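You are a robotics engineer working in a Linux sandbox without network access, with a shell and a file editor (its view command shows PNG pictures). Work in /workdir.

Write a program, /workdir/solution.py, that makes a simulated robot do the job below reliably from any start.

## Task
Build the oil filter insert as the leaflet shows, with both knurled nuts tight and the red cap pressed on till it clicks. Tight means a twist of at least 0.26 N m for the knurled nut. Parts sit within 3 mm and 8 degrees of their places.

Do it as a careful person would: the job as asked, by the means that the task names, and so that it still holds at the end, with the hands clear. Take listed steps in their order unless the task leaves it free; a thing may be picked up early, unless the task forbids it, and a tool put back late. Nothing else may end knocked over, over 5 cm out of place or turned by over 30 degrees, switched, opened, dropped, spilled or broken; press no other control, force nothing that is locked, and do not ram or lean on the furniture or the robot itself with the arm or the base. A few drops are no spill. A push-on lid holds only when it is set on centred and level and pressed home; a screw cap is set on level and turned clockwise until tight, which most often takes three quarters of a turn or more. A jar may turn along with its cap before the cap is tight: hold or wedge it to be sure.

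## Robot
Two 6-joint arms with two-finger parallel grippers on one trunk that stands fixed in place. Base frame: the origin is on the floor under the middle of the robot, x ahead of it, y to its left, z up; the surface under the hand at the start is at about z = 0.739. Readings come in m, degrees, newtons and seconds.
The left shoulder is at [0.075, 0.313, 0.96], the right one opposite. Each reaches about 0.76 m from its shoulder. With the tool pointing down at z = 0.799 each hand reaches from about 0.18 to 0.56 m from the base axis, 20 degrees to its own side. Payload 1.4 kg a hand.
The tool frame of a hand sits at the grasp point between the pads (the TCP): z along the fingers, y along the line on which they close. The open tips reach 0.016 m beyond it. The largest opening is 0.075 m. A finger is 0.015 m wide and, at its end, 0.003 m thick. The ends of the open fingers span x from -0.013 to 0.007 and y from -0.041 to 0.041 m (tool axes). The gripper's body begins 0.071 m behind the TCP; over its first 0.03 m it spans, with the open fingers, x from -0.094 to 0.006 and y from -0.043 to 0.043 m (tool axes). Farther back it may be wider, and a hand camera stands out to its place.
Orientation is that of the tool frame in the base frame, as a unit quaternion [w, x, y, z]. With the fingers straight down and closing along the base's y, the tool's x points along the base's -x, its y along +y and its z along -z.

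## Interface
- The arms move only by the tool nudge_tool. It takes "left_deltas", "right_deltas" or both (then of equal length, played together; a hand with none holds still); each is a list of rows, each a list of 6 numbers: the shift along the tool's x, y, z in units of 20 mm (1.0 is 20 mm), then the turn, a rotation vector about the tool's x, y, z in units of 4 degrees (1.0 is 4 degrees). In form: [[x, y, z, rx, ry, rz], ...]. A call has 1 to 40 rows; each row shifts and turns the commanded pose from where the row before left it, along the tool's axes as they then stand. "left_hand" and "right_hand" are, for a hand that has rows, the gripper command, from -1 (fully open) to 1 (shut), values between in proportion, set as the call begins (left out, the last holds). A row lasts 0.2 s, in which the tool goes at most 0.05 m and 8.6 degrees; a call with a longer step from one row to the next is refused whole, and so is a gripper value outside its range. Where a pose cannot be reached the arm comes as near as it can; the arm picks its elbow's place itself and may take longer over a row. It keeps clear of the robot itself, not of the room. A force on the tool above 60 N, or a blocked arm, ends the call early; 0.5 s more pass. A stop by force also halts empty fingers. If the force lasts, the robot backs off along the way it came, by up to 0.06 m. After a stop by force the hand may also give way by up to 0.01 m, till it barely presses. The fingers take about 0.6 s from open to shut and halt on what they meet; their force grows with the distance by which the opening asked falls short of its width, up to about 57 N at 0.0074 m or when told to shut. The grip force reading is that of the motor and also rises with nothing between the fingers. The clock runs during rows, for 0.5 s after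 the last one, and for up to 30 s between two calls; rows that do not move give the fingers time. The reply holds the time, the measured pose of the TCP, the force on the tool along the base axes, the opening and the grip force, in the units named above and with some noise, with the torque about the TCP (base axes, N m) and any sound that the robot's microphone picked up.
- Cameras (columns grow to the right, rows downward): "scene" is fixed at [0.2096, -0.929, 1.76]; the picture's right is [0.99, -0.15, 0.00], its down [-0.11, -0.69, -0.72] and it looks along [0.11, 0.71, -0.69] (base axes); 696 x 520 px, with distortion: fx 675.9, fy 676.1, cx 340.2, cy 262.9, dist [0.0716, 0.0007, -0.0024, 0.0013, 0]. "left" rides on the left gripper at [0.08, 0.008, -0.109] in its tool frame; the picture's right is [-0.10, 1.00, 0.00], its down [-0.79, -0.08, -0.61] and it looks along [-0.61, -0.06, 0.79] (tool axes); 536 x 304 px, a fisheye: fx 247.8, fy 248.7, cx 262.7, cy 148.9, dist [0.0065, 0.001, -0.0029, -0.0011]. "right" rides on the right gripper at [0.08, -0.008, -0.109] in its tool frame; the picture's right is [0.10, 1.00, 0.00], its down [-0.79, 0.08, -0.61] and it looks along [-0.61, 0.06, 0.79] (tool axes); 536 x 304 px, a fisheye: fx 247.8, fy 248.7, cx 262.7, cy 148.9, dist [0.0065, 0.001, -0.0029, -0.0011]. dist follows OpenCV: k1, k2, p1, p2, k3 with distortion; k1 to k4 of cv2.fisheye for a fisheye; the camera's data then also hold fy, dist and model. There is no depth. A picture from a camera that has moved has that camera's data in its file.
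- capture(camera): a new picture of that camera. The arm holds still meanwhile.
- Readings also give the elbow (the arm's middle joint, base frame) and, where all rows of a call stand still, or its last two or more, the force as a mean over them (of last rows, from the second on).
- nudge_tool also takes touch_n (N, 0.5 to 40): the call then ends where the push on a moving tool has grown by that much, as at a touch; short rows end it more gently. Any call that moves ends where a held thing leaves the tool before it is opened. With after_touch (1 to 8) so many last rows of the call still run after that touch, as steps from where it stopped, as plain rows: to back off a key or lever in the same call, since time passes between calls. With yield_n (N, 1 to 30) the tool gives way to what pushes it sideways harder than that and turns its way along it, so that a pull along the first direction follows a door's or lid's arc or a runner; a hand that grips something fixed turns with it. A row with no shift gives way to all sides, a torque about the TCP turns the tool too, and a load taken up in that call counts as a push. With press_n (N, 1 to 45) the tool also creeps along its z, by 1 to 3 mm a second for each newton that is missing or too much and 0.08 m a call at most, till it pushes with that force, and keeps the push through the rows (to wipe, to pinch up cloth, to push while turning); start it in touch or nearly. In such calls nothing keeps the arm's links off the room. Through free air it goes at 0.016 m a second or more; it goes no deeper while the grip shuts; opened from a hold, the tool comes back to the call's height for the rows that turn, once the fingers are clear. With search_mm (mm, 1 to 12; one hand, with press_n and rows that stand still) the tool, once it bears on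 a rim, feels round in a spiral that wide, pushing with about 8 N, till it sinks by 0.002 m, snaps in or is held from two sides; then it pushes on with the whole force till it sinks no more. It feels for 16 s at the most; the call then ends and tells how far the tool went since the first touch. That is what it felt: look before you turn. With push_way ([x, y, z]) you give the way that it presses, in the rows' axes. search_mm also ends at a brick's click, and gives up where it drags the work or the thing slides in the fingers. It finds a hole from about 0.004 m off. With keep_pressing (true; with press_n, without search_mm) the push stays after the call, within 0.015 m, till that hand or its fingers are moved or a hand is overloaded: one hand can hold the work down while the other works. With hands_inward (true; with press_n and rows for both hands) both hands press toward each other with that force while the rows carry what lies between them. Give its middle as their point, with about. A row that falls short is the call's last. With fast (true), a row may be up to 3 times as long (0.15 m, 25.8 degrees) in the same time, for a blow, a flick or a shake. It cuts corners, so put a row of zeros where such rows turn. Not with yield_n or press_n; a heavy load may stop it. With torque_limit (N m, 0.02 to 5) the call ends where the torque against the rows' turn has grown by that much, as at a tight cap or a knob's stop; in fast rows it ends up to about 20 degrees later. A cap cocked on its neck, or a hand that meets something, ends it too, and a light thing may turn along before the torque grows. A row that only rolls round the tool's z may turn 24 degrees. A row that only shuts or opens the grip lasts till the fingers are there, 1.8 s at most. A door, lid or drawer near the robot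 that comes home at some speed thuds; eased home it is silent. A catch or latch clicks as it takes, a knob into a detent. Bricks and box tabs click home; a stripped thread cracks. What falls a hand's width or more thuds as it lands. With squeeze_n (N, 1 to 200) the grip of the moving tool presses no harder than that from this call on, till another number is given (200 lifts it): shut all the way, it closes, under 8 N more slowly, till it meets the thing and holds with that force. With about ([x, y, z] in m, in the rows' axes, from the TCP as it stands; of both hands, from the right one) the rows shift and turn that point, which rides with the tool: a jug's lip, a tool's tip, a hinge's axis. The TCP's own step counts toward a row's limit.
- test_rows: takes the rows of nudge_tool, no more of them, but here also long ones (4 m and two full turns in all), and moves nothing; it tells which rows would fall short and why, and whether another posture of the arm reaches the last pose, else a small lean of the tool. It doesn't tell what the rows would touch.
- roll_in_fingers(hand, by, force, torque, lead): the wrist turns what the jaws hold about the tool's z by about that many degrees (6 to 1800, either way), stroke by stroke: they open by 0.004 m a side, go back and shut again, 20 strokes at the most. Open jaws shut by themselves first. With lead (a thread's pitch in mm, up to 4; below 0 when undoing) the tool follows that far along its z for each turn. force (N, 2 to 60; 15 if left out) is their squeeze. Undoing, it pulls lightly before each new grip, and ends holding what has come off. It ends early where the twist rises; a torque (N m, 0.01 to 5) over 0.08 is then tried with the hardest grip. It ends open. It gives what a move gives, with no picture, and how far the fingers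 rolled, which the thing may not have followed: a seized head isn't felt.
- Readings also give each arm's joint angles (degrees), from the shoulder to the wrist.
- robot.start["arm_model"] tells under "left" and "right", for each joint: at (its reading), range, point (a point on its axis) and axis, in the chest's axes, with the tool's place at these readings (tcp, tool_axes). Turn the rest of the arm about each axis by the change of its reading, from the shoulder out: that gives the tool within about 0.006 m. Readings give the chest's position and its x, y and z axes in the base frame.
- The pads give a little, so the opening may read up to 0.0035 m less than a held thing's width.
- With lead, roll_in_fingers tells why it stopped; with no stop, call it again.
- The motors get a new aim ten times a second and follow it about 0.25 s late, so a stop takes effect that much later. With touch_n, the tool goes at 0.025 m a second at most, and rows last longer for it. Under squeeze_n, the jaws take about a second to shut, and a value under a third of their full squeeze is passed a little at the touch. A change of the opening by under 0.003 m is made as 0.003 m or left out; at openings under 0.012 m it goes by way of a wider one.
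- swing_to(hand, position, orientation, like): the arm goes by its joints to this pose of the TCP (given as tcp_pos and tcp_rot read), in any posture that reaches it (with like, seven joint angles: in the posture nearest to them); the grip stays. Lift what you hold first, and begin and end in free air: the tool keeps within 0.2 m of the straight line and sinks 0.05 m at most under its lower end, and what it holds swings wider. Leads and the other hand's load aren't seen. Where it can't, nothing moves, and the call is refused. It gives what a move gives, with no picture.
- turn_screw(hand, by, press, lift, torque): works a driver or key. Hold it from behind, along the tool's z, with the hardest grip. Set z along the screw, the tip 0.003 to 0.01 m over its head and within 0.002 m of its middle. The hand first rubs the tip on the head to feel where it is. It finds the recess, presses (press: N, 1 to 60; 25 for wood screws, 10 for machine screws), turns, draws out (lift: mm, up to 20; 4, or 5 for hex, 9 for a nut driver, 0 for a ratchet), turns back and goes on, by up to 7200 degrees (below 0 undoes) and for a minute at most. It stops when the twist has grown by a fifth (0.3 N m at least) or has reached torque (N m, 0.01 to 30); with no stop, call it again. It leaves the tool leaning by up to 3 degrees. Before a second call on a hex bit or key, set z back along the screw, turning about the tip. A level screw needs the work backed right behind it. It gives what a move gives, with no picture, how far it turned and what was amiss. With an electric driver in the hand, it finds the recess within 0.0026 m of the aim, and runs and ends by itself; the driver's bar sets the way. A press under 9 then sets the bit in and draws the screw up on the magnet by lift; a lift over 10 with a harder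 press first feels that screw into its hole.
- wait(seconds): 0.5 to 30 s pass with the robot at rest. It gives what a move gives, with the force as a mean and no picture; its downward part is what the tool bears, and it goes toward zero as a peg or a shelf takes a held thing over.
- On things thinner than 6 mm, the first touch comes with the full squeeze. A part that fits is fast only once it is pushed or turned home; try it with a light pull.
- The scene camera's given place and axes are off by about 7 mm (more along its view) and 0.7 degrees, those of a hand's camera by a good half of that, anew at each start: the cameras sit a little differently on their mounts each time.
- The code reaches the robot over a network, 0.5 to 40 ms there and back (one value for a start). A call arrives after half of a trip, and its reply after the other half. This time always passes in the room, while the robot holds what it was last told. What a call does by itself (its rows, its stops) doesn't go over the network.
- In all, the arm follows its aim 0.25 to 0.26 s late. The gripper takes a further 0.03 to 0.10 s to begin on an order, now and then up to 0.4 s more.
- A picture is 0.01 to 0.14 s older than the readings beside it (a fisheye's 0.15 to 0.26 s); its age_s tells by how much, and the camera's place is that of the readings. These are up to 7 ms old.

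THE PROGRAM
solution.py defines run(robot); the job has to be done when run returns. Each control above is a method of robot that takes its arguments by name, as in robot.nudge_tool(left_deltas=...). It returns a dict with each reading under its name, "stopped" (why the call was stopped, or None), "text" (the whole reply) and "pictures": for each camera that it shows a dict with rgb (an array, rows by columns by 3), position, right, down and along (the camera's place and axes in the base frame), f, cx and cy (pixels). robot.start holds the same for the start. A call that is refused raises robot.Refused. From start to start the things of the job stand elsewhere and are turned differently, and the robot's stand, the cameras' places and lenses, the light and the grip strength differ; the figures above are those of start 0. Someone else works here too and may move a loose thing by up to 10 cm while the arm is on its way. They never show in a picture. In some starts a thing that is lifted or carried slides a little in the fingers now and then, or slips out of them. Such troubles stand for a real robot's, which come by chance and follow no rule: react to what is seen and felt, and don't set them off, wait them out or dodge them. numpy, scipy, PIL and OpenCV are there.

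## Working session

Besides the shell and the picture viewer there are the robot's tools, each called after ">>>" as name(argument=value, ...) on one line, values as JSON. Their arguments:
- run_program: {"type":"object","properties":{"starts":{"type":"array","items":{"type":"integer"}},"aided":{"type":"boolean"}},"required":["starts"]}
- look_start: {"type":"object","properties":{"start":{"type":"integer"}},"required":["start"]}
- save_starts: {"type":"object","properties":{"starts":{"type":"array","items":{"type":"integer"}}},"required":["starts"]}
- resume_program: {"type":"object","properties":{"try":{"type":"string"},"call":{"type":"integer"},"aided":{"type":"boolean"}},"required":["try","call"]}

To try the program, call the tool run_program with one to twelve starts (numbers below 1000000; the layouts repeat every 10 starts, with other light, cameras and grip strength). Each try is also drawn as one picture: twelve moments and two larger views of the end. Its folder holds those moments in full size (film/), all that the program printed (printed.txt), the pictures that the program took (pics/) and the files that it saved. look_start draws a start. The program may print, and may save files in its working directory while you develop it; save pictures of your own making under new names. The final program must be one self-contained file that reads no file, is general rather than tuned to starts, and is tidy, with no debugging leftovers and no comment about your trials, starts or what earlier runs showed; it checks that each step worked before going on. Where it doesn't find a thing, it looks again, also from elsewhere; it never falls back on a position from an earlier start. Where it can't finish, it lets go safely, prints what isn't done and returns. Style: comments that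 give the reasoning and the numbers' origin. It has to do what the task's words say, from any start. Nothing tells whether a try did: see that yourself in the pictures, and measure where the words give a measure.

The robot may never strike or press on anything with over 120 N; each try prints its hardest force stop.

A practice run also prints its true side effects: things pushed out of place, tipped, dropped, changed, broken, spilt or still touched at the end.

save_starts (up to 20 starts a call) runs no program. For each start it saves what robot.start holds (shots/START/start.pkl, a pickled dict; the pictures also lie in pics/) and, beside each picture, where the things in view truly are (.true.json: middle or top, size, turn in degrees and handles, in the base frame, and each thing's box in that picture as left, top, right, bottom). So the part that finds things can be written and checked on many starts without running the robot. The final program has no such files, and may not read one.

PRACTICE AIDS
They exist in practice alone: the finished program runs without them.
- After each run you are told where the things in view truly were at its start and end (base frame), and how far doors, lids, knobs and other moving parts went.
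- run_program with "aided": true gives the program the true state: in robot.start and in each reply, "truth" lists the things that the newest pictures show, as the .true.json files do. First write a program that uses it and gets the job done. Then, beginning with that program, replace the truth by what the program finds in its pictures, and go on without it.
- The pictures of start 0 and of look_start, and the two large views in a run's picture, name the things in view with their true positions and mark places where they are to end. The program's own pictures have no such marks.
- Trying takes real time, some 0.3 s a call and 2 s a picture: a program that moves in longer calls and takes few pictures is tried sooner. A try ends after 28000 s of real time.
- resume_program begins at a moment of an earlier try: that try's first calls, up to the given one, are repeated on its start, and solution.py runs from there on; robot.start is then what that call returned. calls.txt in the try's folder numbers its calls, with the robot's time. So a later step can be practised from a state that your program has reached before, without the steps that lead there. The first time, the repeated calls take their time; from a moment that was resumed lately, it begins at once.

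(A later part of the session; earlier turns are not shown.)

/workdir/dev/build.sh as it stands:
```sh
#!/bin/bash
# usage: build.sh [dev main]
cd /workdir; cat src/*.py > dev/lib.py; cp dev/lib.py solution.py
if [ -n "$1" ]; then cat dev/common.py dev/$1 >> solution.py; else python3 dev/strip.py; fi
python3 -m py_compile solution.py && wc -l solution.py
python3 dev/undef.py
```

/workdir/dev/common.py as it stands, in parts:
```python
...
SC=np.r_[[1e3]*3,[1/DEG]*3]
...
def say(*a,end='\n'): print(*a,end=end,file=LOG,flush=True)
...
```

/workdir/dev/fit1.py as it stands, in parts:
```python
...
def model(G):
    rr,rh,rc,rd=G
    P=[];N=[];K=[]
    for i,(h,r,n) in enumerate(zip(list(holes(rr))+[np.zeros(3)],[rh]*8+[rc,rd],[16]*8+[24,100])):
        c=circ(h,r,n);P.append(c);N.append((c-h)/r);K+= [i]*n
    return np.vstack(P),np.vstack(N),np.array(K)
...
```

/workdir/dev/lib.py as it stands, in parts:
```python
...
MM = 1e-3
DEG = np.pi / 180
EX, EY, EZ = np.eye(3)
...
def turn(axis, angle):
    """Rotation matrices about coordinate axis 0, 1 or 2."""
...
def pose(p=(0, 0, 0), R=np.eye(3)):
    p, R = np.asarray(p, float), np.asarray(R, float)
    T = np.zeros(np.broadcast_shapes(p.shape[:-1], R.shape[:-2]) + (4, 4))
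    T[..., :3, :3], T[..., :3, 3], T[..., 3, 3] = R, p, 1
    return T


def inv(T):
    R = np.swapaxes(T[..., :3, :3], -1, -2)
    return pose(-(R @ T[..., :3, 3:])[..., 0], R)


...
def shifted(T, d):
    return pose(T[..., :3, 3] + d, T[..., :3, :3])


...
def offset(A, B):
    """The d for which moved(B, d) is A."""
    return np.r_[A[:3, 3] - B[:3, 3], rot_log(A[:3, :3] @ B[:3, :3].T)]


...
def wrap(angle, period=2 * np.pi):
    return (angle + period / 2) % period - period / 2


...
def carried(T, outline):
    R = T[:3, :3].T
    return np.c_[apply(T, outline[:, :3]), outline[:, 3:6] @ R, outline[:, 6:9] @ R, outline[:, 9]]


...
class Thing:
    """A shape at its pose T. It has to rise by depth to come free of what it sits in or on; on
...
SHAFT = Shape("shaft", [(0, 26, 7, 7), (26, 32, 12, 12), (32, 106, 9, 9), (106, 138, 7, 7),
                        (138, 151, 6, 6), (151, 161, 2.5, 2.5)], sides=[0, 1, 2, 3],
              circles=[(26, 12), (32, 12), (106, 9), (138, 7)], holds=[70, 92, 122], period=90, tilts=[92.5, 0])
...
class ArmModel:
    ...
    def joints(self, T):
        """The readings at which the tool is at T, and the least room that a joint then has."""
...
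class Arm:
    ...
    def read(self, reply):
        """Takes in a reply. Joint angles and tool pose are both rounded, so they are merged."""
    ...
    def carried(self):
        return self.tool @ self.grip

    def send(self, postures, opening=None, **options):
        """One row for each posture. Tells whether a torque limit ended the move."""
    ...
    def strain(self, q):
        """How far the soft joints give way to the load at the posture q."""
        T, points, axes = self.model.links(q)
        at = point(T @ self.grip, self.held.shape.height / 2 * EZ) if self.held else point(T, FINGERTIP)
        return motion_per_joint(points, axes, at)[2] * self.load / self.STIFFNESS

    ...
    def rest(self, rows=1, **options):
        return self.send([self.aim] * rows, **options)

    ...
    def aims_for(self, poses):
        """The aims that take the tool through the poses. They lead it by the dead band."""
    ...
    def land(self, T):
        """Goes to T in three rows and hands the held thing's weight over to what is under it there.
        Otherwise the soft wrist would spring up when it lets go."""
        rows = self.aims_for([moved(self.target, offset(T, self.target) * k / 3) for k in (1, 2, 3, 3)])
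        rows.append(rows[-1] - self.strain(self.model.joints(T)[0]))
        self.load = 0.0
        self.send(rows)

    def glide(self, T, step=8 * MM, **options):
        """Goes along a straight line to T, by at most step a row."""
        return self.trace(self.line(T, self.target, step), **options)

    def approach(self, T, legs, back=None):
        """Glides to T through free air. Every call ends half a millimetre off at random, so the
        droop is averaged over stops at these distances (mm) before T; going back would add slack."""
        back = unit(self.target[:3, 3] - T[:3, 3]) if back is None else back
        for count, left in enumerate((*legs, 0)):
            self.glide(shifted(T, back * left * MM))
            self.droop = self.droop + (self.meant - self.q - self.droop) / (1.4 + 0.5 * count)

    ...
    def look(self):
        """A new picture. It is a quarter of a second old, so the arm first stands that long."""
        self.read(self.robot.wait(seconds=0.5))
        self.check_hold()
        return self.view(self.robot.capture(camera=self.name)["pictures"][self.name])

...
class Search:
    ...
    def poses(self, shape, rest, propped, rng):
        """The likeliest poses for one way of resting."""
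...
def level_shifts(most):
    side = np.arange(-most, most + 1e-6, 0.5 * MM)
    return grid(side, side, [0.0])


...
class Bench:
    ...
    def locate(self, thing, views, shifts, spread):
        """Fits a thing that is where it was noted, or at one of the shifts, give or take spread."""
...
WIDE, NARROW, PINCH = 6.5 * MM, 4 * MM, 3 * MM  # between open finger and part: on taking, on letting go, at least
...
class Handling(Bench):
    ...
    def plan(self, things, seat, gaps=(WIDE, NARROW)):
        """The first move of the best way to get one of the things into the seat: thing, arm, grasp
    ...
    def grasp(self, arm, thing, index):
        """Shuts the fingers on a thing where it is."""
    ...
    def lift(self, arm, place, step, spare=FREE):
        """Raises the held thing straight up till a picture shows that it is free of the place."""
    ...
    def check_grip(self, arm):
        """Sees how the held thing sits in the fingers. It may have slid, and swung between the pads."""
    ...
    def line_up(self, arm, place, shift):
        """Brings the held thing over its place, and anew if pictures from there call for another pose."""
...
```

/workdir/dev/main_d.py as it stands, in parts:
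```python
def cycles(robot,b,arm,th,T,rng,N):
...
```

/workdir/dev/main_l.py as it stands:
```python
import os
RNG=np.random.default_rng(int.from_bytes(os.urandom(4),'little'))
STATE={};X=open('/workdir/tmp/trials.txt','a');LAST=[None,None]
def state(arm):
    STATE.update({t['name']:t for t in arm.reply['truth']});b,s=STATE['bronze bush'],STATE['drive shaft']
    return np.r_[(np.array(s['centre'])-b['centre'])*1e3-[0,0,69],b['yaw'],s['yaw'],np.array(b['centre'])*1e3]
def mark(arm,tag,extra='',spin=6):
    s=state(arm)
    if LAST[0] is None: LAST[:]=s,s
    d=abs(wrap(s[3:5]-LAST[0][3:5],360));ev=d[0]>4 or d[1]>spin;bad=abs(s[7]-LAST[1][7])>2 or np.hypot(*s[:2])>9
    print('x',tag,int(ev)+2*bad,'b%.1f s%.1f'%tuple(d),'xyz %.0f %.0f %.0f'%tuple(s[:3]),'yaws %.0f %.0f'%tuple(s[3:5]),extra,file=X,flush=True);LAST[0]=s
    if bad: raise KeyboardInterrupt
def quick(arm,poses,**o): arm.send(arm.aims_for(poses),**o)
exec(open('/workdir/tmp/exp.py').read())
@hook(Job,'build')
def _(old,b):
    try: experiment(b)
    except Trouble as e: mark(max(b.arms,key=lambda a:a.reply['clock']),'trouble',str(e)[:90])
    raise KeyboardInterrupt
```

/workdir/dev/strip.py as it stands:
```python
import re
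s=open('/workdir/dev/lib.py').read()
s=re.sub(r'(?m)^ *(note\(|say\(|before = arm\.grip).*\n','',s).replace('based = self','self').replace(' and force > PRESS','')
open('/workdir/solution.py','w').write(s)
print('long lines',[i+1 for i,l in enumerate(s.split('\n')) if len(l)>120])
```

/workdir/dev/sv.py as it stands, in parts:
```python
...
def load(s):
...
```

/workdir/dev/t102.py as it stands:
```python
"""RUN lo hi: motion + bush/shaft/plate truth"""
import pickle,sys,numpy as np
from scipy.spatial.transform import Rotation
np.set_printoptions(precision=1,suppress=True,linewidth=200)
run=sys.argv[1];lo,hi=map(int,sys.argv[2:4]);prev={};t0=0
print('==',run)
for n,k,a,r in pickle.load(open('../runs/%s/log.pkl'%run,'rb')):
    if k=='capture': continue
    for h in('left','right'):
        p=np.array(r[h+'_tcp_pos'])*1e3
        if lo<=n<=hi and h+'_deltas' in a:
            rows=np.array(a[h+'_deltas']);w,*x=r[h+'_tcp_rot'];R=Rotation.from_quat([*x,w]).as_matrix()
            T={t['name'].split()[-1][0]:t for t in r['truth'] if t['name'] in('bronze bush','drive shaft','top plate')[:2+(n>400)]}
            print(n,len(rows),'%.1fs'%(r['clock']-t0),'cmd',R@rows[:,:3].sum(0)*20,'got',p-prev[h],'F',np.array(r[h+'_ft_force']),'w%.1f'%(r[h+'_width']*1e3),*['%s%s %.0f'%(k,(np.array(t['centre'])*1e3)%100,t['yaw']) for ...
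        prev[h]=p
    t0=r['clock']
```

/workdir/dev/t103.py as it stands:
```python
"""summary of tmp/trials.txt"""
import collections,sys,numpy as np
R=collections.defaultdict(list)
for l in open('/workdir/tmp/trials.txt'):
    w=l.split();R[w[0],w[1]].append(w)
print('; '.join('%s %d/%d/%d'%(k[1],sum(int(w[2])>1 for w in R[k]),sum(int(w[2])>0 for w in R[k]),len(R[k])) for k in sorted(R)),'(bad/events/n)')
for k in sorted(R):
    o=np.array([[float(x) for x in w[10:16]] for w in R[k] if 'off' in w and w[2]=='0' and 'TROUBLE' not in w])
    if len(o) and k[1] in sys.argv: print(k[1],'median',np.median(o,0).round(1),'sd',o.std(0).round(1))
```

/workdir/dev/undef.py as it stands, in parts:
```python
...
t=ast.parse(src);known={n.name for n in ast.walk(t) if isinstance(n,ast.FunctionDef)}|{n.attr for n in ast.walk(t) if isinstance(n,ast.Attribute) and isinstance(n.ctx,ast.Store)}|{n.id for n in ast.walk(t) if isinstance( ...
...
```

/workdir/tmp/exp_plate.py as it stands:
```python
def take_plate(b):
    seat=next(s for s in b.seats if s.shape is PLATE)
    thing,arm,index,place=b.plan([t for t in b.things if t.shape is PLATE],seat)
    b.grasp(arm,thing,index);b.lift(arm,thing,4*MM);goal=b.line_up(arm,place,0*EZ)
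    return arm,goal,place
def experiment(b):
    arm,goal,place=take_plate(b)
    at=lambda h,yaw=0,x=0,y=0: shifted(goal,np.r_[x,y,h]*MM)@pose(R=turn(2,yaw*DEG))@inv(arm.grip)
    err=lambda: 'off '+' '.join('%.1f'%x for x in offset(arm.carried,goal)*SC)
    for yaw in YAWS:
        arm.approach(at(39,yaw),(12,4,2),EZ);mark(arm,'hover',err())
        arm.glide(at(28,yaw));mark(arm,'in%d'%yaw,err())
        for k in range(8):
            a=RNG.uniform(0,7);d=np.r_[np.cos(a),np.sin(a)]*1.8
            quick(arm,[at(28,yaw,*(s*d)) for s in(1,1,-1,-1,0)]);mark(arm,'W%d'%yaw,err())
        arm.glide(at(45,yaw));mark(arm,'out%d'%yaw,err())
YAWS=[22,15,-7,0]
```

>>> resume_program(try="059_start77", call=503, aided=true)

```text
start 77: the program ran to its end; ended at 967 s after 13 calls; force stops 0; side effects: none; picture: runs/076_start77/film.png
truly, at the start (base frame, m): filter candle middle [0.372, 0.3, 0.815], turned -92.0 degrees; filter candle middle [0.428, 0.298, 0.815], turned -92.0 degrees; filter candle middle [0.37, 0.244, 0.815], turned -92.0 degrees; filter candle middle [0.426, 0.242, 0.815], turned -92.0 degrees; filter candle middle [0.489, -0.063, 0.815], turned -73.0 degrees; filter candle middle [0.543, -0.047, 0.815], turned -73.0 degrees; filter candle middle [0.506, -0.117, 0.815], turned -73.0 degrees; filter candle middle [0.56, -0.1, 0.815], turned -73.0 degrees; distance tube middle [0.535, 0.511, 0.825], turned -84.0 degrees; distance tube middle [0.547, 0.396, 0.825], turned -84.0 degrees; bronze bush middle [0.33, 0.011, 0.758], turned 0.0 degrees; drive shaft middle [0.541, 0.454, 0.83], turned -84.0 degrees; top plate middle [0.496, -0.264, 0.754], turned 108.0 degrees; gear wheel middle [0.347, -0.24, 0.75], turned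 151.0 degrees; retaining cap middle [0.577, 0.26, 0.751], turned 59.0 degrees; knurled nut middle [0.427, -0.043, 0.751], turned 101.0 degrees
truly, at the end (base frame, m): filter candle middle [0.583, 0.081, 0.831], turned -109.0 degrees; filter candle middle [0.484, 0.138, 0.831], turned -69.0 degrees; filter candle middle [0.578, 0.118, 0.831], turned -126.0 degrees; filter candle middle [0.553, 0.145, 0.831], turned -104.0 degrees; filter candle middle [0.493, 0.042, 0.831], turned -64.0 degrees; filter candle middle [0.468, 0.069, 0.831], turned -42.0 degrees; filter candle middle [0.564, 0.049, 0.831], turned -64.0 degrees; filter candle middle [0.465, 0.106, 0.831], turned -49.0 degrees; distance tube middle [0.53, 0.033, 0.833], turned -125.0 degrees; distance tube middle [0.518, 0.153, 0.833], turned -84.0 degrees; bronze bush middle [0.52, 0.093, 0.797], turned 22.0 degrees; drive shaft middle [0.542, 0.089, 0.863], turned -62.0 degrees; top plate middle [0.496, -0.264, 0.754], turned 108.0 degrees; gear wheel middle [0.347, -0.24, 0.75], turned 151.0 degrees; retaining cap middle [0.577, 0.26, 0.751], turned 59.0 degrees; knurled nut middle [0.427, -0.043, 0.751], turned 101.0 degrees
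```

```bash
cd /workdir; cut -c3-100 tmp/trials.txt | sed 's/F \[[^]]*\]//'
```

```text
start 0 b0.0 s0.0 xyz 0 0 -0 yaws 30 -84 
narrow 0 b0.0 s0.0 xyz 0 0 -0 yaws 30 -84 w 22.4
rock1.5 0 b0.0 s0.0 xyz 0 0 -0 yaws 30 -84 [ 1.9  2.  -0.6]
rock1.5 0 b0.0 s0.0 xyz 0 0 -0 yaws 30 -84 [-2.5 -1.3 -2.1]
rock1.5 0 b0.0 s0.0 xyz 0 0 -0 yaws 30 -84 [ 0.4  3.  -2.3]
rock1.5 0 b0.0 s0.0 xyz 0 0 -0 yaws 30 -84 [-2.7 -1.4 -1.4]
rock1.5 3 b19.0 s21.0 xyz 19 -1 -2 yaws 11 -63 [27.  -8.5 39. ]
```

```bash
cd /workdir; ls runs/059_start77/ck1* ; grep -n -m3 -A1 -E "bush|shaft" runs/059_start77/log.txt | cut -c1-330 | tail -3; cat src/i_plan.py; sed -n 1,60p src/a_basics.py
```

```text
runs/059_start77/ck109.pkl
runs/059_start77/ck1123.pkl
runs/059_start77/ck136.pkl
runs/059_start77/ck1401.pkl
runs/059_start77/ck165.pkl
runs/059_start77/ck1671.pkl
runs/059_start77/ck191.pkl
runs/059_start77/ck1958.pkl
2:109 bush l 15/23  seen 0.0,0.0,0.9 69 at -1.2,0.6,-0.2 grip -0.6,0.0,-0.0 77 B grip -0.3,-0.2,0.1 81 B hover 0.2,0.8,20.4 end 0.3,0.4,0.3 askew 0.08 seen -0.4,-0.3,-0.2 83
3:136 shaft l 25/92  seen 1.1,-0.1,-1.0 77 at -0.4,-0.5,0.1 grip 0.7,-0.2,-1.2 71 B grip 0.1,-0.0,-0.1 79 B grip 0.2,-0.1,0.2 64 B hover -0.1,-0.0,31.2 end 0.3,-0.3,0.3 askew 0.03 seen 0.5,-0.5,-0.6 79
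4-165 candl l 30/78  seen 0.2,-0.3,0.8 79 at -0.4,0.1,-1.6 grip 0.2,-0.0,-0.2 77 B grip 0.9,-0.7,2.1 80 B hover 1.1,-1.0,21.4 end 0.5,0.1,-0.0 askew 0.19 seen 0.1,1.3,0.1 81


# ---------------------------------------------------------------- choosing grasps
# A grasp is given by the height along the part, the lean from its axis, and the spin about it.

LEANS, SPINS = np.arange(-175, 181, 5) * DEG, np.arange(48) * 7.5 * DEG
WIDE, NARROW, PINCH = 6.5 * MM, 4 * MM, 3 * MM  # between open finger and part: on taking, on letting go, at least
FREE = 8 * MM  # how far above what it sat in a part begins and ends its way
BRISK = 12 * MM  # a row's step where a part slides in its seat


def grasp_poses(shape):
    """Tool poses in the part's frame (holds x leans x spins)."""
    poses, along, beside = [], np.cos(LEANS), abs(np.sin(LEANS))
    for hold in shape.holds:
        # Near its top, a part is taken by the middle of the finger's tip; lower down, by the whole
        # pad. From the side, the tips end short of the bench on which it may lie.
        beyond = np.where(beside > 0.85, np.minimum(shape.width_at(hold) / 2 - (2 + 2 * abs(along)) * MM, 8 * MM),
                          8 * MM if hold > shape.height - 16 * MM else 14 * MM)
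        tip = beyond * abs(along) + 5 * MM * beside + 2.5 * MM
        height = np.where(along > 0, np.maximum(hold, shape.floor + tip), np.minimum(hold, shape.height - tip))
        back = pose(MM * EX + np.outer(beyond - FINGERTIP[2], EZ))
        poses.append(pose(height[:, None, None] * EZ, attitude(SPINS, LEANS[:, None])) @ back[:, None])
    return np.array(poses)


def discomfort(gaps, room):
    """0 with 6 mm to spare all round and 10 degrees at each joint; about 1 for each that is used up."""
    cost = (np.clip(1 - gaps / (6 * MM), 0, None) ** 2).sum(-1) + np.clip(1 - room / (10 * DEG), 0, None) ** 2
    return np.where((gaps.min(-1) > 0.5 * MM) & (room > 0), cost, np.inf)


def rate_poses(space, tools, rise, opening, leeway=0.0):
    """The cost of each tool pose, from which the tool also has to go straight up by rise."""
    cost = np.full(tools.shape[:-2], np.inf)
    fit = tools[..., 2, 2] < -np.cos(68 * DEG)
    q, room = space.arm.model.joints(tools[fit])
    room = np.minimum(room, space.arm.model.joints(shifted(tools[fit], rise * EZ))[1])
    fit[fit] = room > 0
    if fit.any():
        q = q[room > 0]
        # The wrist is calibrated best about its middle.
        twist = 0.04 * ((q[:, 4] - np.pi / 2) ** 2 + q[:, 5] ** 2)
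        cost[fit] = discomfort(space.gaps(q, opening) + leeway, room[room > 0]) + twist
    return cost


def rate_grasps(space, thing, gap):
    """The cost of each grasp on a thing where it is, or where it is to go. At a pinch, the hand
    may brush the bench and what is low."""
    shape = thing.shape
    space = space.beside(thing)
    leeway = np.r_[space.posts[:, 6] < DISC_TOP + 5 * MM, 1, 0, 0] * 3 * MM * (gap == PINCH)
    return np.array([rate_poses(space, thing.T @ tools, thing.depth + FREE, shape.width_at(hold) + 2 * gap, leeway)
                     for hold, tools in zip(shape.holds, grasp_poses(shape))])


def best_grasp(shape, taking, leaving):
    """The cost and the index of the grasp that suits both taking and leaving a part best."""
    alike = round(2 * np.pi / shape.period) if shape.period else len(SPINS)
    leaving = np.tile(leaving.reshape(*leaving.shape[:2], alike, -1).min(2), alike)
    # A steep hand sees the part's foot and hardly sags. A low hold gives that foot a short
    # lever, and leaves a part that slides some length to slide on.
    holds = shape.holds[:, None, None]
    cost = taking + leaving + (LEANS[:, None] - 15 * DEG) ** 2 + 4 * holds + 0.2 * (holds > shape.height - 20 * MM)
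    return cost.min(), np.unravel_index(cost.argmin(), cost.shape)


def way_out(space, T, opening):
    """A pose straight behind or above T at which the open fingers are well clear of everything."""
    lengths, options = np.arange(0, 101, 5) * MM, []
    for up, back in ((1, 0), (1, 1), (0, 1), (-0.4, 1)):
        poses = shifted(T, lengths[:, None] * unit(up * EZ - back * T[:3, 2]))
        q, room = space.arm.model.joints(poses)
        gaps = space.clearance(q, opening)
        reached = np.logical_and.accumulate(room > min(room[0], 0) - 0.8 * DEG) & (lengths > 0)
        pinched = np.maximum.accumulate(np.maximum(min(gaps[0], 4 * MM) - MM - gaps, 0))
        merit = np.minimum(gaps, 15 * MM) - 0.1 * abs(lengths - 45 * MM) + 0.01 * np.minimum(room, 5 * DEG)
        options += zip((merit - 5 * pinched)[reached], poses[reached])
    if not options:
        raise Trouble("the hand has no way out")
    return max(options, key=lambda option: option[0])[1]
"""Builds the oil filter insert: bush, shaft, 8 candles, 2 tubes, top plate, 2 nuts, gear, cap.

The arms' readings are several degrees off, so each arm first calibrates itself on the drilled
base, which is bolted to the bench. All later work is done in the base's frame, here "the world":
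origin on the bench under the middle of the base, y along the line of the two tie rods, z up.
Parts are found and measured by laying their known outlines on the edges in the pictures.
The base is too far off for a hand that points straight down, so every grasp leans; a small
planner chooses the hand, its lean and its heading for reach and clearance.
Lengths are in metres and angles in radians, unless a name or a comment says otherwise.
"""
import collections
import contextlib
import functools
import itertools

import cv2
import numpy as np
from scipy.ndimage import gaussian_filter1d, maximum_filter
from scipy.spatial import ConvexHull
from scipy.spatial.distance import cdist
from scipy.spatial.transform import Rotation

MM = 1e-3
DEG = np.pi / 180
EX, EY, EZ = np.eye(3)
norm = np.linalg.norm


class Trouble(Exception):
    """A step did not work out."""


# ---------------------------------------------------------------- geometry
# A pose is a 4 x 4 matrix; most helpers also take stacks of them.

def unit(v):
    return v / (norm(v, axis=-1, keepdims=True) + 1e-12)


def turn(axis, angle):
    """Rotation matrices about coordinate axis 0, 1 or 2."""
    angle = np.asarray(angle, float)
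    i, j = (axis + 1) % 3, (axis + 2) % 3
    R = np.zeros(angle.shape + (3, 3))
    R[..., axis, axis] = 1
    R[..., i, i] = R[..., j, j] = np.cos(angle)
    R[..., j, i] = np.sin(angle)
    R[..., i, j] = -np.sin(angle)
    return R


def rot_exp(v):
    return cv2.Rodrigues(np.array(v, float))[0]


def rot_log(R):
    return Rotation.from_matrix(R).as_rotvec()


def pose(p=(0, 0, 0), R=np.eye(3)):
```

```bash
cd /workdir; echo 059_start77/ck136 > tmp/resume.txt; cat > tmp/exp.py <<'E'
def experiment(b):
    seat=b.seats[1]
    thing,arm,index,place=b.plan([t for t in b.things if t.shape is SHAFT],seat)
    b.grasp(arm,thing,index);b.lift(arm,thing,4*MM);goal=b.line_up(arm,place,0*EZ);grip=arm.grip;w=18*MM
    at=lambda h,yaw=0,x=0,y=0: shifted(goal,np.r_[x,y,h]*MM)@pose(R=turn(2,yaw*DEG))@inv(grip)
    arm.approach(at(30),(6,4,2),EZ);arm.glide(at(17));mark(arm,'in')
    for k in range(N):
        mode,yaw=PLAN(k);a=RNG.uniform(0,7);d=np.r_[np.cos(a),np.sin(a)]*{'c':0,'w':2.2}[mode]
        arm.glide(at(10,yaw,*d));mark(arm,'move')
        arm.land(at(0,yaw,*d));mark(arm,'land',spin=99)
        arm.held=None;arm.rest(3,opening=w+4*MM);mark(arm,'open')
        v=arm.look();b.things=[t for t in b.things if t is not thing]
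        ps,pb=(b.locate(t,[v],level_shifts(2*MM),[2*MM,2*MM,.2*MM]).T[:2,3]*1e3 for t in(Thing(SHAFT,goal),b.seats[0]));b.things.append(thing)
        T=at(0,yaw,*(ps-goal[:2,3]*1e3));s0=LAST[0];amp=(arm.width-w)/2+1.6*MM
        info='k%d %s yaw %d shaft %.1f %.1f bush %.1f %.1f true %.0f %.0f yaws %.0f %.0f'%(k,mode,yaw,*ps,*pb,*s0[:2],*s0[3:5]);C=open('/workdir/tmp/cycles.txt','a');print(info,end=' ',file=C,flush=True)
        try:
            for j in range(8):
                quick(arm,[T@pose((-1)**j*amp*EY)]*3);old=LAST[0];mark(arm,'rock')
                if abs(wrap(LAST[0]-old,360))[3:5].max()>4: print('EVENT',j,end='',file=C);break
        except (KeyboardInterrupt,Trouble): print('BAD',j,file=C,flush=True);raise
        print(' ->%.0f %.0f'%tuple(LAST[0][3:5]),file=C,flush=True)
        arm.glide(T);mark(arm,'mid');arm.rest(2,opening=0);mark(arm,'shut');arm.held=thing
        arm.load=2.4;arm.send([arm.aim+arm.strain(arm.q)]*2);mark(arm,'load');arm.glide(at(10,yaw));mark(arm,'lift')
N=10
PLAN=lambda k: ('c',[15,-10,7,0,0][k]) if k<5 else (RNG.choice(['c','w']),RNG.integers(-20,20))
E
sed -i "s/arm.glide(at(10,yaw,\*d));mark(arm,'move')/arm.glide(at(10,yaw,*d));mark(arm,'move',spin=99)/; s/mark(arm,'land',spin=99)/mark(arm,'land')/" tmp/exp.py
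: > tmp/trials.txt; : > tmp/cycles.txt; dev/build.sh main_l.py
```

```text
2260 solution.py
UNDEFINED experiment in _
ATTR? fit any 1733
```

>>> resume_program(try="059_start77", call=136, aided=true)

```text
start 77: the program ran to its end; ended at 418 s after 85 calls; force stops 0; side effects: none; picture: runs/077_start77/film.png
truly, at the start (base frame, m): filter candle middle [0.372, 0.3, 0.815], turned -92.0 degrees; filter candle middle [0.428, 0.298, 0.815], turned -92.0 degrees; filter candle middle [0.37, 0.244, 0.815], turned -92.0 degrees; filter candle middle [0.426, 0.242, 0.815], turned -92.0 degrees; filter candle middle [0.489, -0.063, 0.815], turned -73.0 degrees; filter candle middle [0.543, -0.047, 0.815], turned -73.0 degrees; filter candle middle [0.506, -0.117, 0.815], turned -73.0 degrees; filter candle middle [0.56, -0.1, 0.815], turned -73.0 degrees; distance tube middle [0.535, 0.511, 0.825], turned -84.0 degrees; distance tube middle [0.547, 0.396, 0.825], turned -84.0 degrees; bronze bush middle [0.33, 0.011, 0.758], turned 0.0 degrees; drive shaft middle [0.541, 0.454, 0.83], turned -84.0 degrees; top plate middle [0.496, -0.264, 0.754], turned 108.0 degrees; gear wheel middle [0.347, -0.24, 0.75], turned 151.0 degrees; retaining cap middle [0.577, 0.26, 0.751], turned 59.0 degrees; knurled nut middle [0.427, -0.043, 0.751], turned 101.0 degrees
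truly, at the end (base frame, m): filter candle middle [0.372, 0.3, 0.815], turned -92.0 degrees; filter candle middle [0.428, 0.298, 0.815], turned -92.0 degrees; filter candle middle [0.37, 0.244, 0.815], turned -92.0 degrees; filter candle middle [0.426, 0.242, 0.815], turned -92.0 degrees; filter candle middle [0.489, -0.063, 0.815], turned -73.0 degrees; filter candle middle [0.543, -0.047, 0.815], turned -73.0 degrees; filter candle middle [0.506, -0.117, 0.815], turned -73.0 degrees; filter candle middle [0.56, -0.1, 0.815], turned -73.0 degrees; distance tube middle [0.533, 0.511, 0.825], turned -84.0 degrees; distance tube middle [0.545, 0.395, 0.825], turned -84.0 degrees; bronze bush middle [0.526, 0.084, 0.798], turned -4.0 degrees; drive shaft middle [0.703, 0.04, 0.782], turned -109.0 degrees; top plate middle [0.496, -0.264, 0.754], turned 108.0 degrees; gear wheel middle [0.347, -0.24, 0.75], turned 151.0 degrees; retaining cap middle [0.577, 0.26, 0.751], turned 59.0 degrees; knurled nut middle [0.427, -0.043, 0.751], turned 101.0 degrees
```

```bash
cd /workdir; cat tmp/cycles.txt; python3 dev/t103.py; tail -2 tmp/trials.txt
```

```text
k0 c yaw 15 shaft -0.5 -0.2 bush -0.6 -0.0 true -1 -1 yaws 30 -69  ->30 -72
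k1 c yaw -10 shaft -1.3 0.4 bush -2.3 1.3 true 0 0 yaws 29 -97  ->29 -97
k2 c yaw 7 shaft -1.6 1.1 bush -1.8 1.7 true -1 -1 yaws 29 -80  ->29 -81
k3 c yaw 0 shaft -1.1 0.8 bush -1.8 1.3 true 0 -1 yaws 29 -89 BAD 6
in 0/0/1; land 0/0/4; lift 0/0/3; load 0/0/3; mid 0/0/3; move 0/0/4; open 0/0/4; rock 1/1/31; shut 0/0/3 (bad/events/n)
x rock 0 b0.0 s0.0 xyz 0 -1 -0 yaws 29 -88 
x rock 3 b34.0 s22.0 xyz 172 -41 -77 yaws -5 -110 
```

```bash
cd /workdir; python3 - <<'E'
s=open('/workdir/tmp/exp.py').read()
a=s.index("        v=arm.look()");b=s.index("        T=at(0,yaw")
s=s[:a]+"        ps=pb=goal[:2,3]*1e3+d*0.6\n"+s[b:]
s=s[:s.index('N=10')]+"N=25\nPLAN=lambda k: ('c',RNG.choice([-1,1])*RNG.integers(12,40))\n"
open('/workdir/tmp/exp.py','w').write(s)
E
: > tmp/trials.txt; echo >> tmp/cycles.txt; cp tmp/cycles.txt tmp/cycles_all.txt; : > tmp/cycles.txt; dev/build.sh main_l.py
```

```text
2260 solution.py
UNDEFINED experiment in _
ATTR? fit any 1733
```

>>> resume_program(try="059_start77", call=136, aided=true)

```text
start 77: the program ran to its end; ended at 376 s after 46 calls; force stops 0; side effects: cf shaft is still touched; picture: runs/078_start77/film.png
truly, at the start (base frame, m): filter candle middle [0.372, 0.3, 0.815], turned -92.0 degrees; filter candle middle [0.428, 0.298, 0.815], turned -92.0 degrees; filter candle middle [0.37, 0.244, 0.815], turned -92.0 degrees; filter candle middle [0.426, 0.242, 0.815], turned -92.0 degrees; filter candle middle [0.489, -0.063, 0.815], turned -73.0 degrees; filter candle middle [0.543, -0.047, 0.815], turned -73.0 degrees; filter candle middle [0.506, -0.117, 0.815], turned -73.0 degrees; filter candle middle [0.56, -0.1, 0.815], turned -73.0 degrees; distance tube middle [0.535, 0.511, 0.825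], turned -84.0 degrees; distance tube middle [0.547, 0.396, 0.825], turned -84.0 degrees; bronze bush middle [0.33, 0.011, 0.758], turned 0.0 degrees; drive shaft middle [0.541, 0.454, 0.83], turned -84.0 degrees; top plate middle [0.496, -0.264, 0.754], turned 108.0 degrees; gear wheel middle [0.347, -0.24, 0.75], turned 151.0 degrees; retaining cap middle [0.577, 0.26, 0.751], turned 59.0 degrees; knurled nut middle [0.427, -0.043, 0.751], turned 101.0 degrees
truly, at the end (base frame, m): filter candle middle [0.372, 0.3, 0.815], turned -92.0 degrees; filter candle middle [0.428, 0.298, 0.815], turned -92.0 degrees; filter candle middle [0.37, 0.244, 0.815], turned -92.0 degrees; filter candle middle [0.426, 0.242, 0.815], turned -92.0 degrees; filter candle middle [0.489, -0.063, 0.815], turned -73.0 degrees; filter candle middle [0.543, -0.047, 0.815], turned -73.0 degrees; filter candle middle [0.506, -0.117, 0.815], turned -73.0 degrees; filter candle middle [0.56, -0.1, 0.815], turned -73.0 degrees; distance tube middle [0.533, 0.511, 0.825], turned -84.0 degrees; distance tube middle [0.545, 0.395, 0.825], turned -84.0 degrees; bronze bush middle [0.525, 0.094, 0.786], turned -141.0 degrees; drive shaft middle [0.54, 0.098, 0.854], turned -171.0 degrees; top plate middle [0.496, -0.264, 0.754], turned 108.0 degrees; gear wheel middle [0.347, -0.24, 0.75], turned 151.0 degrees; retaining cap middle [0.577, 0.26, 0.751], turned 59.0 degrees; knurled nut middle [0.427, -0.043, 0.751], turned 101.0 degrees
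```

```bash
cd /workdir; sed 's/shaft.*true//' tmp/cycles.txt; python3 dev/t103.py; tail -2 tmp/trials.txt
```

```text
k0 c yaw -38  0 1 yaws 30 -123  ->30 -122
k1 c yaw 14  0 0 yaws 178 88 BAD 5
in 0/0/1; land 0/0/2; lift 0/0/1; load 0/0/1; mid 0/0/1; move 0/0/2; open 0/1/2; rock 1/1/14; shut 0/0/1 (bad/events/n)
x rock 0 b0.0 s0.0 xyz 0 0 -0 yaws 178 86 
x rock 3 b41.0 s103.0 xyz 15 4 -1 yaws -141 -171 
```

```bash
cd /workdir; cp tmp/exp.py tmp/exp_cycles.py; echo 059_start77/ck503 > tmp/resume.txt; sed -n 1,5p tmp/exp_plate.py > tmp/exp.py; cat >> tmp/exp.py <<'E'
def experiment(b):
    arm,goal0,place=take_plate(b);thing,grip=arm.held,arm.grip;opening=arm.width+2*NARROW+2*MM
    for k in range(N):
        goal=shifted(goal0,np.r_[RNG.normal(0,.3,2),0]*MM);tag=RNG.choice(TAGS)
        at=lambda h: shifted(goal,h*MM*EZ)@inv(arm.grip)
        err=lambda: 'off '+' '.join('%.1f'%x for x in offset(arm.carried,goal)*SC)
        phase='hover'
        try:
            arm.approach(at(39),(10,4,2),EZ);mark(arm,phase,err());phase=tag+'-in'
            WAYS[tag](arm,at);mark(arm,phase,err());phase=tag+'-open'
            if arm.carried[2,3]-goal[2,3]<6*MM:
                arm.held=None;arm.rest(4,opening=opening);mark(arm,phase,'plate %.0f'%(STATE['top plate']['centre'][2]*1e3-LAST[0][7]-114));phase='after'
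                arm.glide(goal0@inv(grip));mark(arm,phase);phase='shut';arm.rest(2,opening=0);mark(arm,phase)
                arm.held,arm.grip=thing,inv(arm.tool)@goal0
            phase='lift';arm.load=3.0;arm.send([arm.aim+arm.strain(arm.q)*.7]);arm.load=2.1;mark(arm,'load')
            rows=arm.aims_for([at(25),at(50),at(52)]);extra=arm.strain(arm.q)*.3/.7;arm.load=3.0;arm.send([r+extra for r in rows+rows[-1:]*2]);mark(arm,phase,err())
            b.check_grip(arm);say()
        except Trouble as e: mark(arm,phase,'TROUBLE '+str(e)[:90]);return
N=10;TAGS=['a']
WAYS=dict(a=lambda arm,at: arm.land(at(0)))
E
: > tmp/trials.txt; dev/build.sh main_l.py
```

```text
2260 solution.py
UNDEFINED experiment in _
ATTR? fit any 1733
```

>>> resume_program(try="059_start77", call=503, aided=true)

```text
start 77: the program ran to its end; ended at 975 s after 22 calls; force stops 1, the hardest at 100 N; side effects: cf top is still touched; picture: runs/079_start77/film.png
truly, at the start (base frame, m): filter candle middle [0.372, 0.3, 0.815], turned -92.0 degrees; filter candle middle [0.428, 0.298, 0.815], turned -92.0 degrees; filter candle middle [0.37, 0.244, 0.815], turned -92.0 degrees; filter candle middle [0.426, 0.242, 0.815], turned -92.0 degrees; filter candle middle [0.489, -0.063, 0.815], turned -73.0 degrees; filter candle middle [0.543, -0.047, 0.815], turned -73.0 degrees; filter candle middle [0.506, -0.117, 0.815], turned -73.0 degrees; filter candle middle [0.56, -0.1, 0.815], turned -73.0 degrees; distance tube middle [0.535, 0.511, 0.825], turned -84.0 degrees; distance tube middle [0.547, 0.396, 0.825], turned -84.0 degrees; bronze bush middle [0.33, 0.011, 0.758], turned 0.0 degrees; drive shaft middle [0.541, 0.454, 0.83], turned -84.0 degrees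; top plate middle [0.496, -0.264, 0.754], turned 108.0 degrees; gear wheel middle [0.347, -0.24, 0.75], turned 151.0 degrees; retaining cap middle [0.577, 0.26, 0.751], turned 59.0 degrees; knurled nut middle [0.427, -0.043, 0.751], turned 101.0 degrees
truly, at the end (base frame, m): filter candle middle [0.583, 0.081, 0.831], turned -109.0 degrees; filter candle middle [0.484, 0.138, 0.831], turned -69.0 degrees; filter candle middle [0.578, 0.118, 0.831], turned -126.0 degrees; filter candle middle [0.553, 0.145, 0.831], turned -104.0 degrees; filter candle middle [0.493, 0.042, 0.831], turned -64.0 degrees; filter candle middle [0.468, 0.069, 0.831], turned -42.0 degrees; filter candle middle [0.564, 0.049, 0.831], turned -64.0 degrees; filter candle middle [0.465, 0.106, 0.831], turned -49.0 degrees; distance tube middle [0.518, 0.153, 0.833], turned -84.0 degrees; bronze bush middle [0.523, 0.094, 0.781], turned 81.0 degrees; drive shaft middle [0.52, 0.095, 0.85], turned 6.0 degrees; top plate middle [0.516, 0.097, 0.915], turned 96.0 degrees; retaining cap middle [0.577, 0.26, 0.751], turned 59.0 degrees; knurled nut middle [0.427, -0.043, 0.751], turned 101.0 degrees; knurled nut middle [0.367, -0.107, 0.751], turned 96.0 degrees; candle holder middle [0.52, -0.08, 0.755], turned -71.0 degrees
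```

```bash
cd /workdir; python3 dev/t103.py; grep -E "a-in|a-open" tmp/trials.txt | cut -c3-100; tail -2 tmp/trials.txt
```

```text
a-in 0/1/1; hover 0/0/1 (bad/events/n)
a-in 1 b51.0 s90.0 xyz -3 1 -0 yaws 81 6 TROUBLE the right arm was stopped in row 4 (right hand): 
x hover 0 b0.0 s0.0 xyz 0 0 -0 yaws 30 -84 off -0.2 -1.2 38.1 -0.3 0.2 -0.1
x a-in 1 b51.0 s90.0 xyz -3 1 -0 yaws 81 6 TROUBLE the right arm was stopped in row 4 (right hand): the force on the tool passed its limit atTraceback (most recent call last):
  File "/workdir/dev/t103.py", line 8, in <module>
    o=np.array([[float(x) for x in w[10:16]] for w in R[k] if 'off' in w and w[2]=='0' and 'TROUBLE' not in w])
                 ~~~~~^^^
ValueError: could not convert string to float: 'off'
```

```bash
cd /workdir/dev; sed -i "s/for x in w\[10:16\]/for x in w[w.index('off')+1:][:6]/" t103.py; cat > t109.py <<'E'
"""yaws just before each first event, searched for a period"""
import pickle,glob,sys,numpy as np
E=set()
for f in sorted(sum([glob.glob('../runs/%s*/log.pkl'%p) for p in sys.argv[1:]],[])):
    try: log=pickle.load(open(f,'rb'))
    except Exception: continue
    S={};last=-9;z0=None
    for n,k,a,r in log:
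        old=dict(S);S.update({t['name']:t for t in r.get('truth') or []})
        if not {'bronze bush','drive shaft'}<=set(old): continue
        b,s=(np.array(old[k]['centre'])*1e3 for k in('bronze bush','drive shaft'))
        if z0 is None and np.hypot(*(b-s)[:2])<4 and 60<(s-b)[2]<110: z0=b[2]
        d=[abs((S[k]['yaw']-old[k]['yaw']+180)%360-180) for k in('bronze bush','drive shaft')]
        if z0 is None: continue
        if d[0]>6 or d[1]>8 and (s-b)[2]<72:
            if n-last>3 and np.hypot(*(b-s)[:2])<2.5 and 67<(s-b)[2]<92 and abs(b[2]-z0)<1.5:
                e=(old['bronze bush']['yaw'],old['drive shaft']['yaw'])
                if e not in E: print('%s:%d b%.0f s%.0f (%.0f %.0f %.0f)'%(f[8:-8].replace('_start','/'),n,*e,*(s-b-[0,0,69])),end='; ')
                E.add(e)
            last=n
E=np.radians(list(E));print('\n',len(E))
for name,x in(('s-b',E[:,1]-E[:,0]),('s',E[:,1]),('b',E[:,0])):
    R=[(abs(np.exp(1j*h*x).sum())**2/len(x),h,np.degrees(np.angle(np.exp(1j*h*x).sum()))/h) for h in range(1,97)]
    print(name,['%.1f h%d at %.1f'%r for r in sorted(R)[::-1][:4]])
E
python3 t109.py 03 04 05 06 07
```

```text
033/30:801 b-157 s-176 (0 -1 0); 033/32:159 b-169 s-179 (-1 0 2); 033/33:161 b-4 s-177 (0 0 0); 033/33:815 b22 s-145 (0 1 0); 033/33:827 b148 s-22 (0 0 0); 033/34:162 b-97 s-94 (1 0 0); 033/35:686 b164 s177 (0 -1 -1); 033/36:222 b-74 s-92 (0 0 0); 033/37:838 b29 s-84 (1 0 0); 033/37:880 b60 s-85 (1 0 0); 033/39:185 b-69 s-82 (0 0 9); 034/31:303 b-117 s176 (0 0 2); 034/33:320 b-9 s-176 (0 -2 6); 034/34:285 b-92 s-94 (0 0 5); 034/38:285 b134 s-92 (0 0 5); 034/39:292 b-70 s-85 (1 0 5); 035/33:283 b-4 s-176 (1 1 22); 038/33:286 b-8 s-177 (0 -1 22); 039/33:278 b-12 s-176 (1 1 19); 048/37:1089 b79 s-90 (0 1 9); 049/44:792 b-97 s-101 (0 0 0); 049/44:799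 b-97 s-64 (1 0 0); 049/45:511 b166 s176 (0 -1 -1); 049/47:161 b30 s-84 (0 -1 0); 049/49:156 b-69 s-85 (0 1 17); 056/52:1111 b-169 s171 (0 -1 0); 056/52:1199 b-175 s156 (0 0 0); 056/54:836 b-103 s-95 (0 0 0); 056/54:1213 b11 s116 (1 0 0); 056/58:590 b68 s-92 (0 0 0); 056/59:800 b-106 s-85 (0 -1 0); 058/62:291 b-171 s-178 (-1 0 0); 058/70:1256 b-157 s163 (0 0 0); 059/73:573 b-10 s-176 (1 0 0); 059/73:782 b-19 s178 (0 0 0); 059/75:159 b178 s177 (-1 0 17); 059/78:161 b134 s-93 (1 0 0); 059/79:161 b-68 s-85 (0 -1 0); 059/81:521 b-116 s176 (0 0 0); 062/78:165 b33 s-111 (0 0 0); 064/78:262 b135 s-89 (1 -2 0); 065/78:168 b135 s-93 (-1 0 0); 065/78:188 b159 s-80 (0 0 0); 066/78:294 b139 s-93 (0 1 0); 068/78:397 b136 s-93 (0 0 0); 077/77:221 b29 s-88 (0 -1 0); 078/77:176 b30 s-69 (-1 0 0); 078/77:182 b178 s86 (0 0 0); 
 48
s-b ['8.3 h2 at -4.8', '8.1 h5 at -16.6', '6.3 h7 at -14.4', '5.9 h14 at 9.9']
s ['28.8 h4 at 0.2', '18.3 h1 at -125.9', '16.0 h3 at 42.6', '14.1 h8 at -0.3']
b ['5.9 h37 at 0.3', '5.6 h73 at 1.0', '4.9 h14 at 7.0', '4.9 h7 at -16.0']
```

```bash
cd /workdir/dev; f(){ python3 t102.py $1 $2 $3 | sed -E 's/ +/ /g; s/\[ /[/g; s/got \[[^]]*\] //; s/F \[[^]]*\] //; s/\.([] ])/\1/g' | cut -c1-150; }; f 059_start77 522 527; f 059_start81 519 525; f 056_start58 589 593; f 056_start54 835 839; f 049_start45 510 513; for r in 069 070 071 072 073; do python3 - <<E
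import pickle
L=pickle.load(open('../runs/${r}_start77/log.pkl','rb'))
for n,k,a,r in L[-1:]: print($((10#$r)),n,(r['stopped'] or '')[-40:],[(t['name'][-5:],t['centre'],t['yaw']) for t in r['truth'] if t['name'] in('bronze bush','drive shaft','top plate')])
E
done
```

```text
== 059_start77
522 5 1.5s cmd [0.9 -2 -12 ] w35.3 b[24 93 81] 30 s[24 93 50] -84 p[23 94 22] 96 
523 6 1.8s cmd [-1.6 0.8 -28.1] w35.3 b[26 95 98] 3 s[25 95 67] -103 p[24 94 4] 96 
524 4 1.3s cmd [-0.1 0.4 0.7] w35.3 b[26 95 98] 3 s[25 95 67] -103 p[24 94 4] 96 
525 4 1.4s cmd [1.7 -0.5 15 ] w35.3 b[25 95 98] 3 s[24 94 66] -103 p[23 93 5] 96 
526 5 1.5s cmd [-10.3 -7.2 -24.7] w35.3 b[25 95 98] 3 s[24 94 66] -103 p[23 93 4] 96 
== 059_start81
519 4 1.3s cmd [-0.6 0.6 -11.5] w34.9 b[87 99 72] -116 s[87 99 41] 176 p[86 99 6] -94 
520 6 1.8s cmd [-2.3 2.6 -28.1] w34.9 b[87 99 72] -116 s[87 99 41] 176 p[88 0 85] -94 
521 5 1.5s cmd [-12.3 -6.7 -24.2] w35.2 b[87 99 73] 16 s[88 99 43] 136 p[87 0 85] -93 
522 4 0.7s cmd [-2.6 0.4 5.1] w0.0 b[44 22 24] 179 s[55 90 31] 75 p[3 44 3] -159 stopped in row 1 ( thud, thud, thud, thud
523 34 7.4s cmd [-510 -359.8 45 ] w0.0 b[95 35 12] 25 s[52 35 4] 98 p[23 47 45] -152 thud, thud, thud
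524 7 1.9s cmd [1.3 3.8 -15.8] w0.0 b[95 35 12] 25 s[52 35 4] 98 p[23 47 45] -152 
525 14 3.6s cmd [0.7 -199.8 -62.9] w25.0 b[95 35 12] 25 s[52 35 4] 98 p[23 47 45] -152 
== 056_start58
589 5 1.6s cmd [-1.1 0.9 -12.1] w35.6 b[9 2 76] 68 s[9 2 45] -92 p[10 2 13] -93 
590 6 1.2s cmd [-3.2 2.9 -33.6] w35.4 b[11 10 93] -17 s[10 5 62] 104 p[9 1 2] -93 stopped in row 4 ( 
591 7 1.9s cmd [1.6 -3.3 43.5] w35.4 b[9 5 92] -27 s[5 99 62] 103 p[1 95 29] -93 
== 056_start54
835 4 1.3s cmd [-2.9 2.9 -12.8] w35.3 b[76 95 73] -103 s[76 95 42] -95 p[76 96 12] -94 
836 6 1.8s cmd [-0.8 -1 -30 ] w35.3 b[77 96 73] 11 s[77 96 42] 112 p[77 96 87] -94 
837 5 1.5s cmd [-9.2 -6 -15 ] w35.3 b[77 96 73] 11 s[77 96 42] 112 p[77 96 87] -94 
838 4 1.3s cmd [0.8 0.9 7.4] w35.3 b[77 96 73] 11 s[77 96 42] 112 p[76 96 87] -94 
839 4 1.6s cmd [0 0 0] w45.3 b[77 96 73] 11 s[77 96 42] 112 p[77 96 87] -94 
== 049_start45
510 4 1.3s cmd [-0 0.5 -1 ] w34.7 b[40 16 75] 166 s[40 15 43] 176 p[40 17 24] 87 
511 4 1.4s cmd [-0.3 0.2 -11.9] w34.7 b[39 16 80] -111 s[41 17 49] -100 p[42 18 21] 86 
512 4 1.3s cmd [0.7 0 7.5] w34.7 b[40 17 75] -83 s[40 18 43] -155 p[41 17 21] 86 
513 5 1.6s cmd [-10.7 -6 -20.1] w34.7 b[40 17 75] -83 s[38 16 44] -155 p[36 15 11] 87 
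69 575 e commanded pose is now the measured one [(' bush', [0.47, 0.322, 0.778], -104.0), ('shaft', [0.82, -0.26, 1.008], 11.0), ('plate', [0.768, -0.28, 1.072], -96.0)]
70 524  [(' bush', [0.523, 0.092, 0.787], 25.0), ('shaft', [0.523, 0.093, 0.862], -109.0), ('plate', [0.523, 0.094, 0.904], 96.0)]
71 523  [(' bush', [0.525, 0.091, 0.791], 15.0), ('shaft', [0.538, 0.071, 0.856], -156.0), ('plate', [0.538, 0.1, 0.946], 70.0)]
72 526  [(' bush', [0.52, 0.085, 0.798], -114.0), ('shaft', [0.525, 0.09, 0.867], -18.0), ('plate', [0.529, 0.093, 0.932], 95.0)]
73 521 e commanded pose is now the measured one [(' bush', [0.522, 0.095, 0.79], -37.0), ('shaft', [0.559, 0.082, 0.849], -4.0), ('plate', [0.665, -0.067, 0.754], 102.0)]
```

```bash
cd /workdir; cat >> tmp/exp.py <<'E'
def plunge(arm,poses):
    rows=arm.aims_for(poses);rows.append(rows[-1]-arm.strain(arm.model.joints(poses[-1])[0]));arm.load=0.0;arm.send(rows)
WAYS.update(c=lambda arm,at: plunge(arm,[at(0)]),b=lambda arm,at: plunge(arm,[at(18),at(0)]))
N=4;TAGS=['c']
E
: > tmp/trials.txt; dev/build.sh main_l.py >/dev/null
```

```text
(no output)
```

>>> resume_program(try="059_start77", call=503, aided=true)

```text
start 77: the program ran to its end; ended at 977 s after 24 calls; force stops 0; side effects: cf top is still touched; picture: runs/080_start77/film.png
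truly, at the start (base frame, m): filter candle middle [0.372, 0.3, 0.815], turned -92.0 degrees; filter candle middle [0.428, 0.298, 0.815], turned -92.0 degrees; filter candle middle [0.37, 0.244, 0.815], turned -92.0 degrees; filter candle middle [0.426, 0.242, 0.815], turned -92.0 degrees; filter candle middle [0.489, -0.063, 0.815], turned -73.0 degrees; filter candle middle [0.543, -0.047, 0.815], turned -73.0 degrees; filter candle middle [0.506, -0.117, 0.815], turned -73.0 degrees; filter candle middle [0.56, -0.1, 0.815], turned -73.0 degrees; distance tube middle [0.535, 0.511, 0.825], turned -84.0 degrees; distance tube middle [0.547, 0.396, 0.825], turned -84.0 degrees; bronze bush middle [0.33, 0.011, 0.758], turned 0.0 degrees; drive shaft middle [0.541, 0.454, 0.83], turned -84.0 degrees; top plate middle [0.496, -0.264, 0.754], turned 108.0 degrees; gear wheel middle [0.347, -0.24, 0.75], turned 151.0 degrees; retaining cap middle [0.577, 0.26, 0.751], turned 59.0 degrees; knurled nut middle [0.427, -0.043, 0.751], turned 101.0 degrees
truly, at the end (base frame, m): filter candle middle [0.583, 0.081, 0.831], turned -109.0 degrees; filter candle middle [0.484, 0.138, 0.831], turned -69.0 degrees; filter candle middle [0.578, 0.118, 0.831], turned -126.0 degrees; filter candle middle [0.553, 0.145, 0.831], turned -104.0 degrees; filter candle middle [0.492, 0.042, 0.83], turned -52.0 degrees; filter candle middle [0.468, 0.069, 0.831], turned -42.0 degrees; filter candle middle [0.564, 0.049, 0.831], turned -64.0 degrees; filter candle middle [0.465, 0.106, 0.831], turned -49.0 degrees; distance tube middle [0.53, 0.034, 0.833], turned -39.0 degrees; distance tube middle [0.516, 0.153, 0.833], turned -73.0 degrees; bronze bush middle [0.55, 0.104,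 0.8], turned 28.0 degrees; drive shaft middle [0.529, 0.123, 0.803], turned -5.0 degrees; top plate middle [0.525, 0.095, 0.955], turned 98.0 degrees; gear wheel middle [0.347, -0.24, 0.75], turned 151.0 degrees; retaining cap middle [0.577, 0.26, 0.751], turned 59.0 degrees; knurled nut middle [0.427, -0.043, 0.751], turned 101.0 degrees
```

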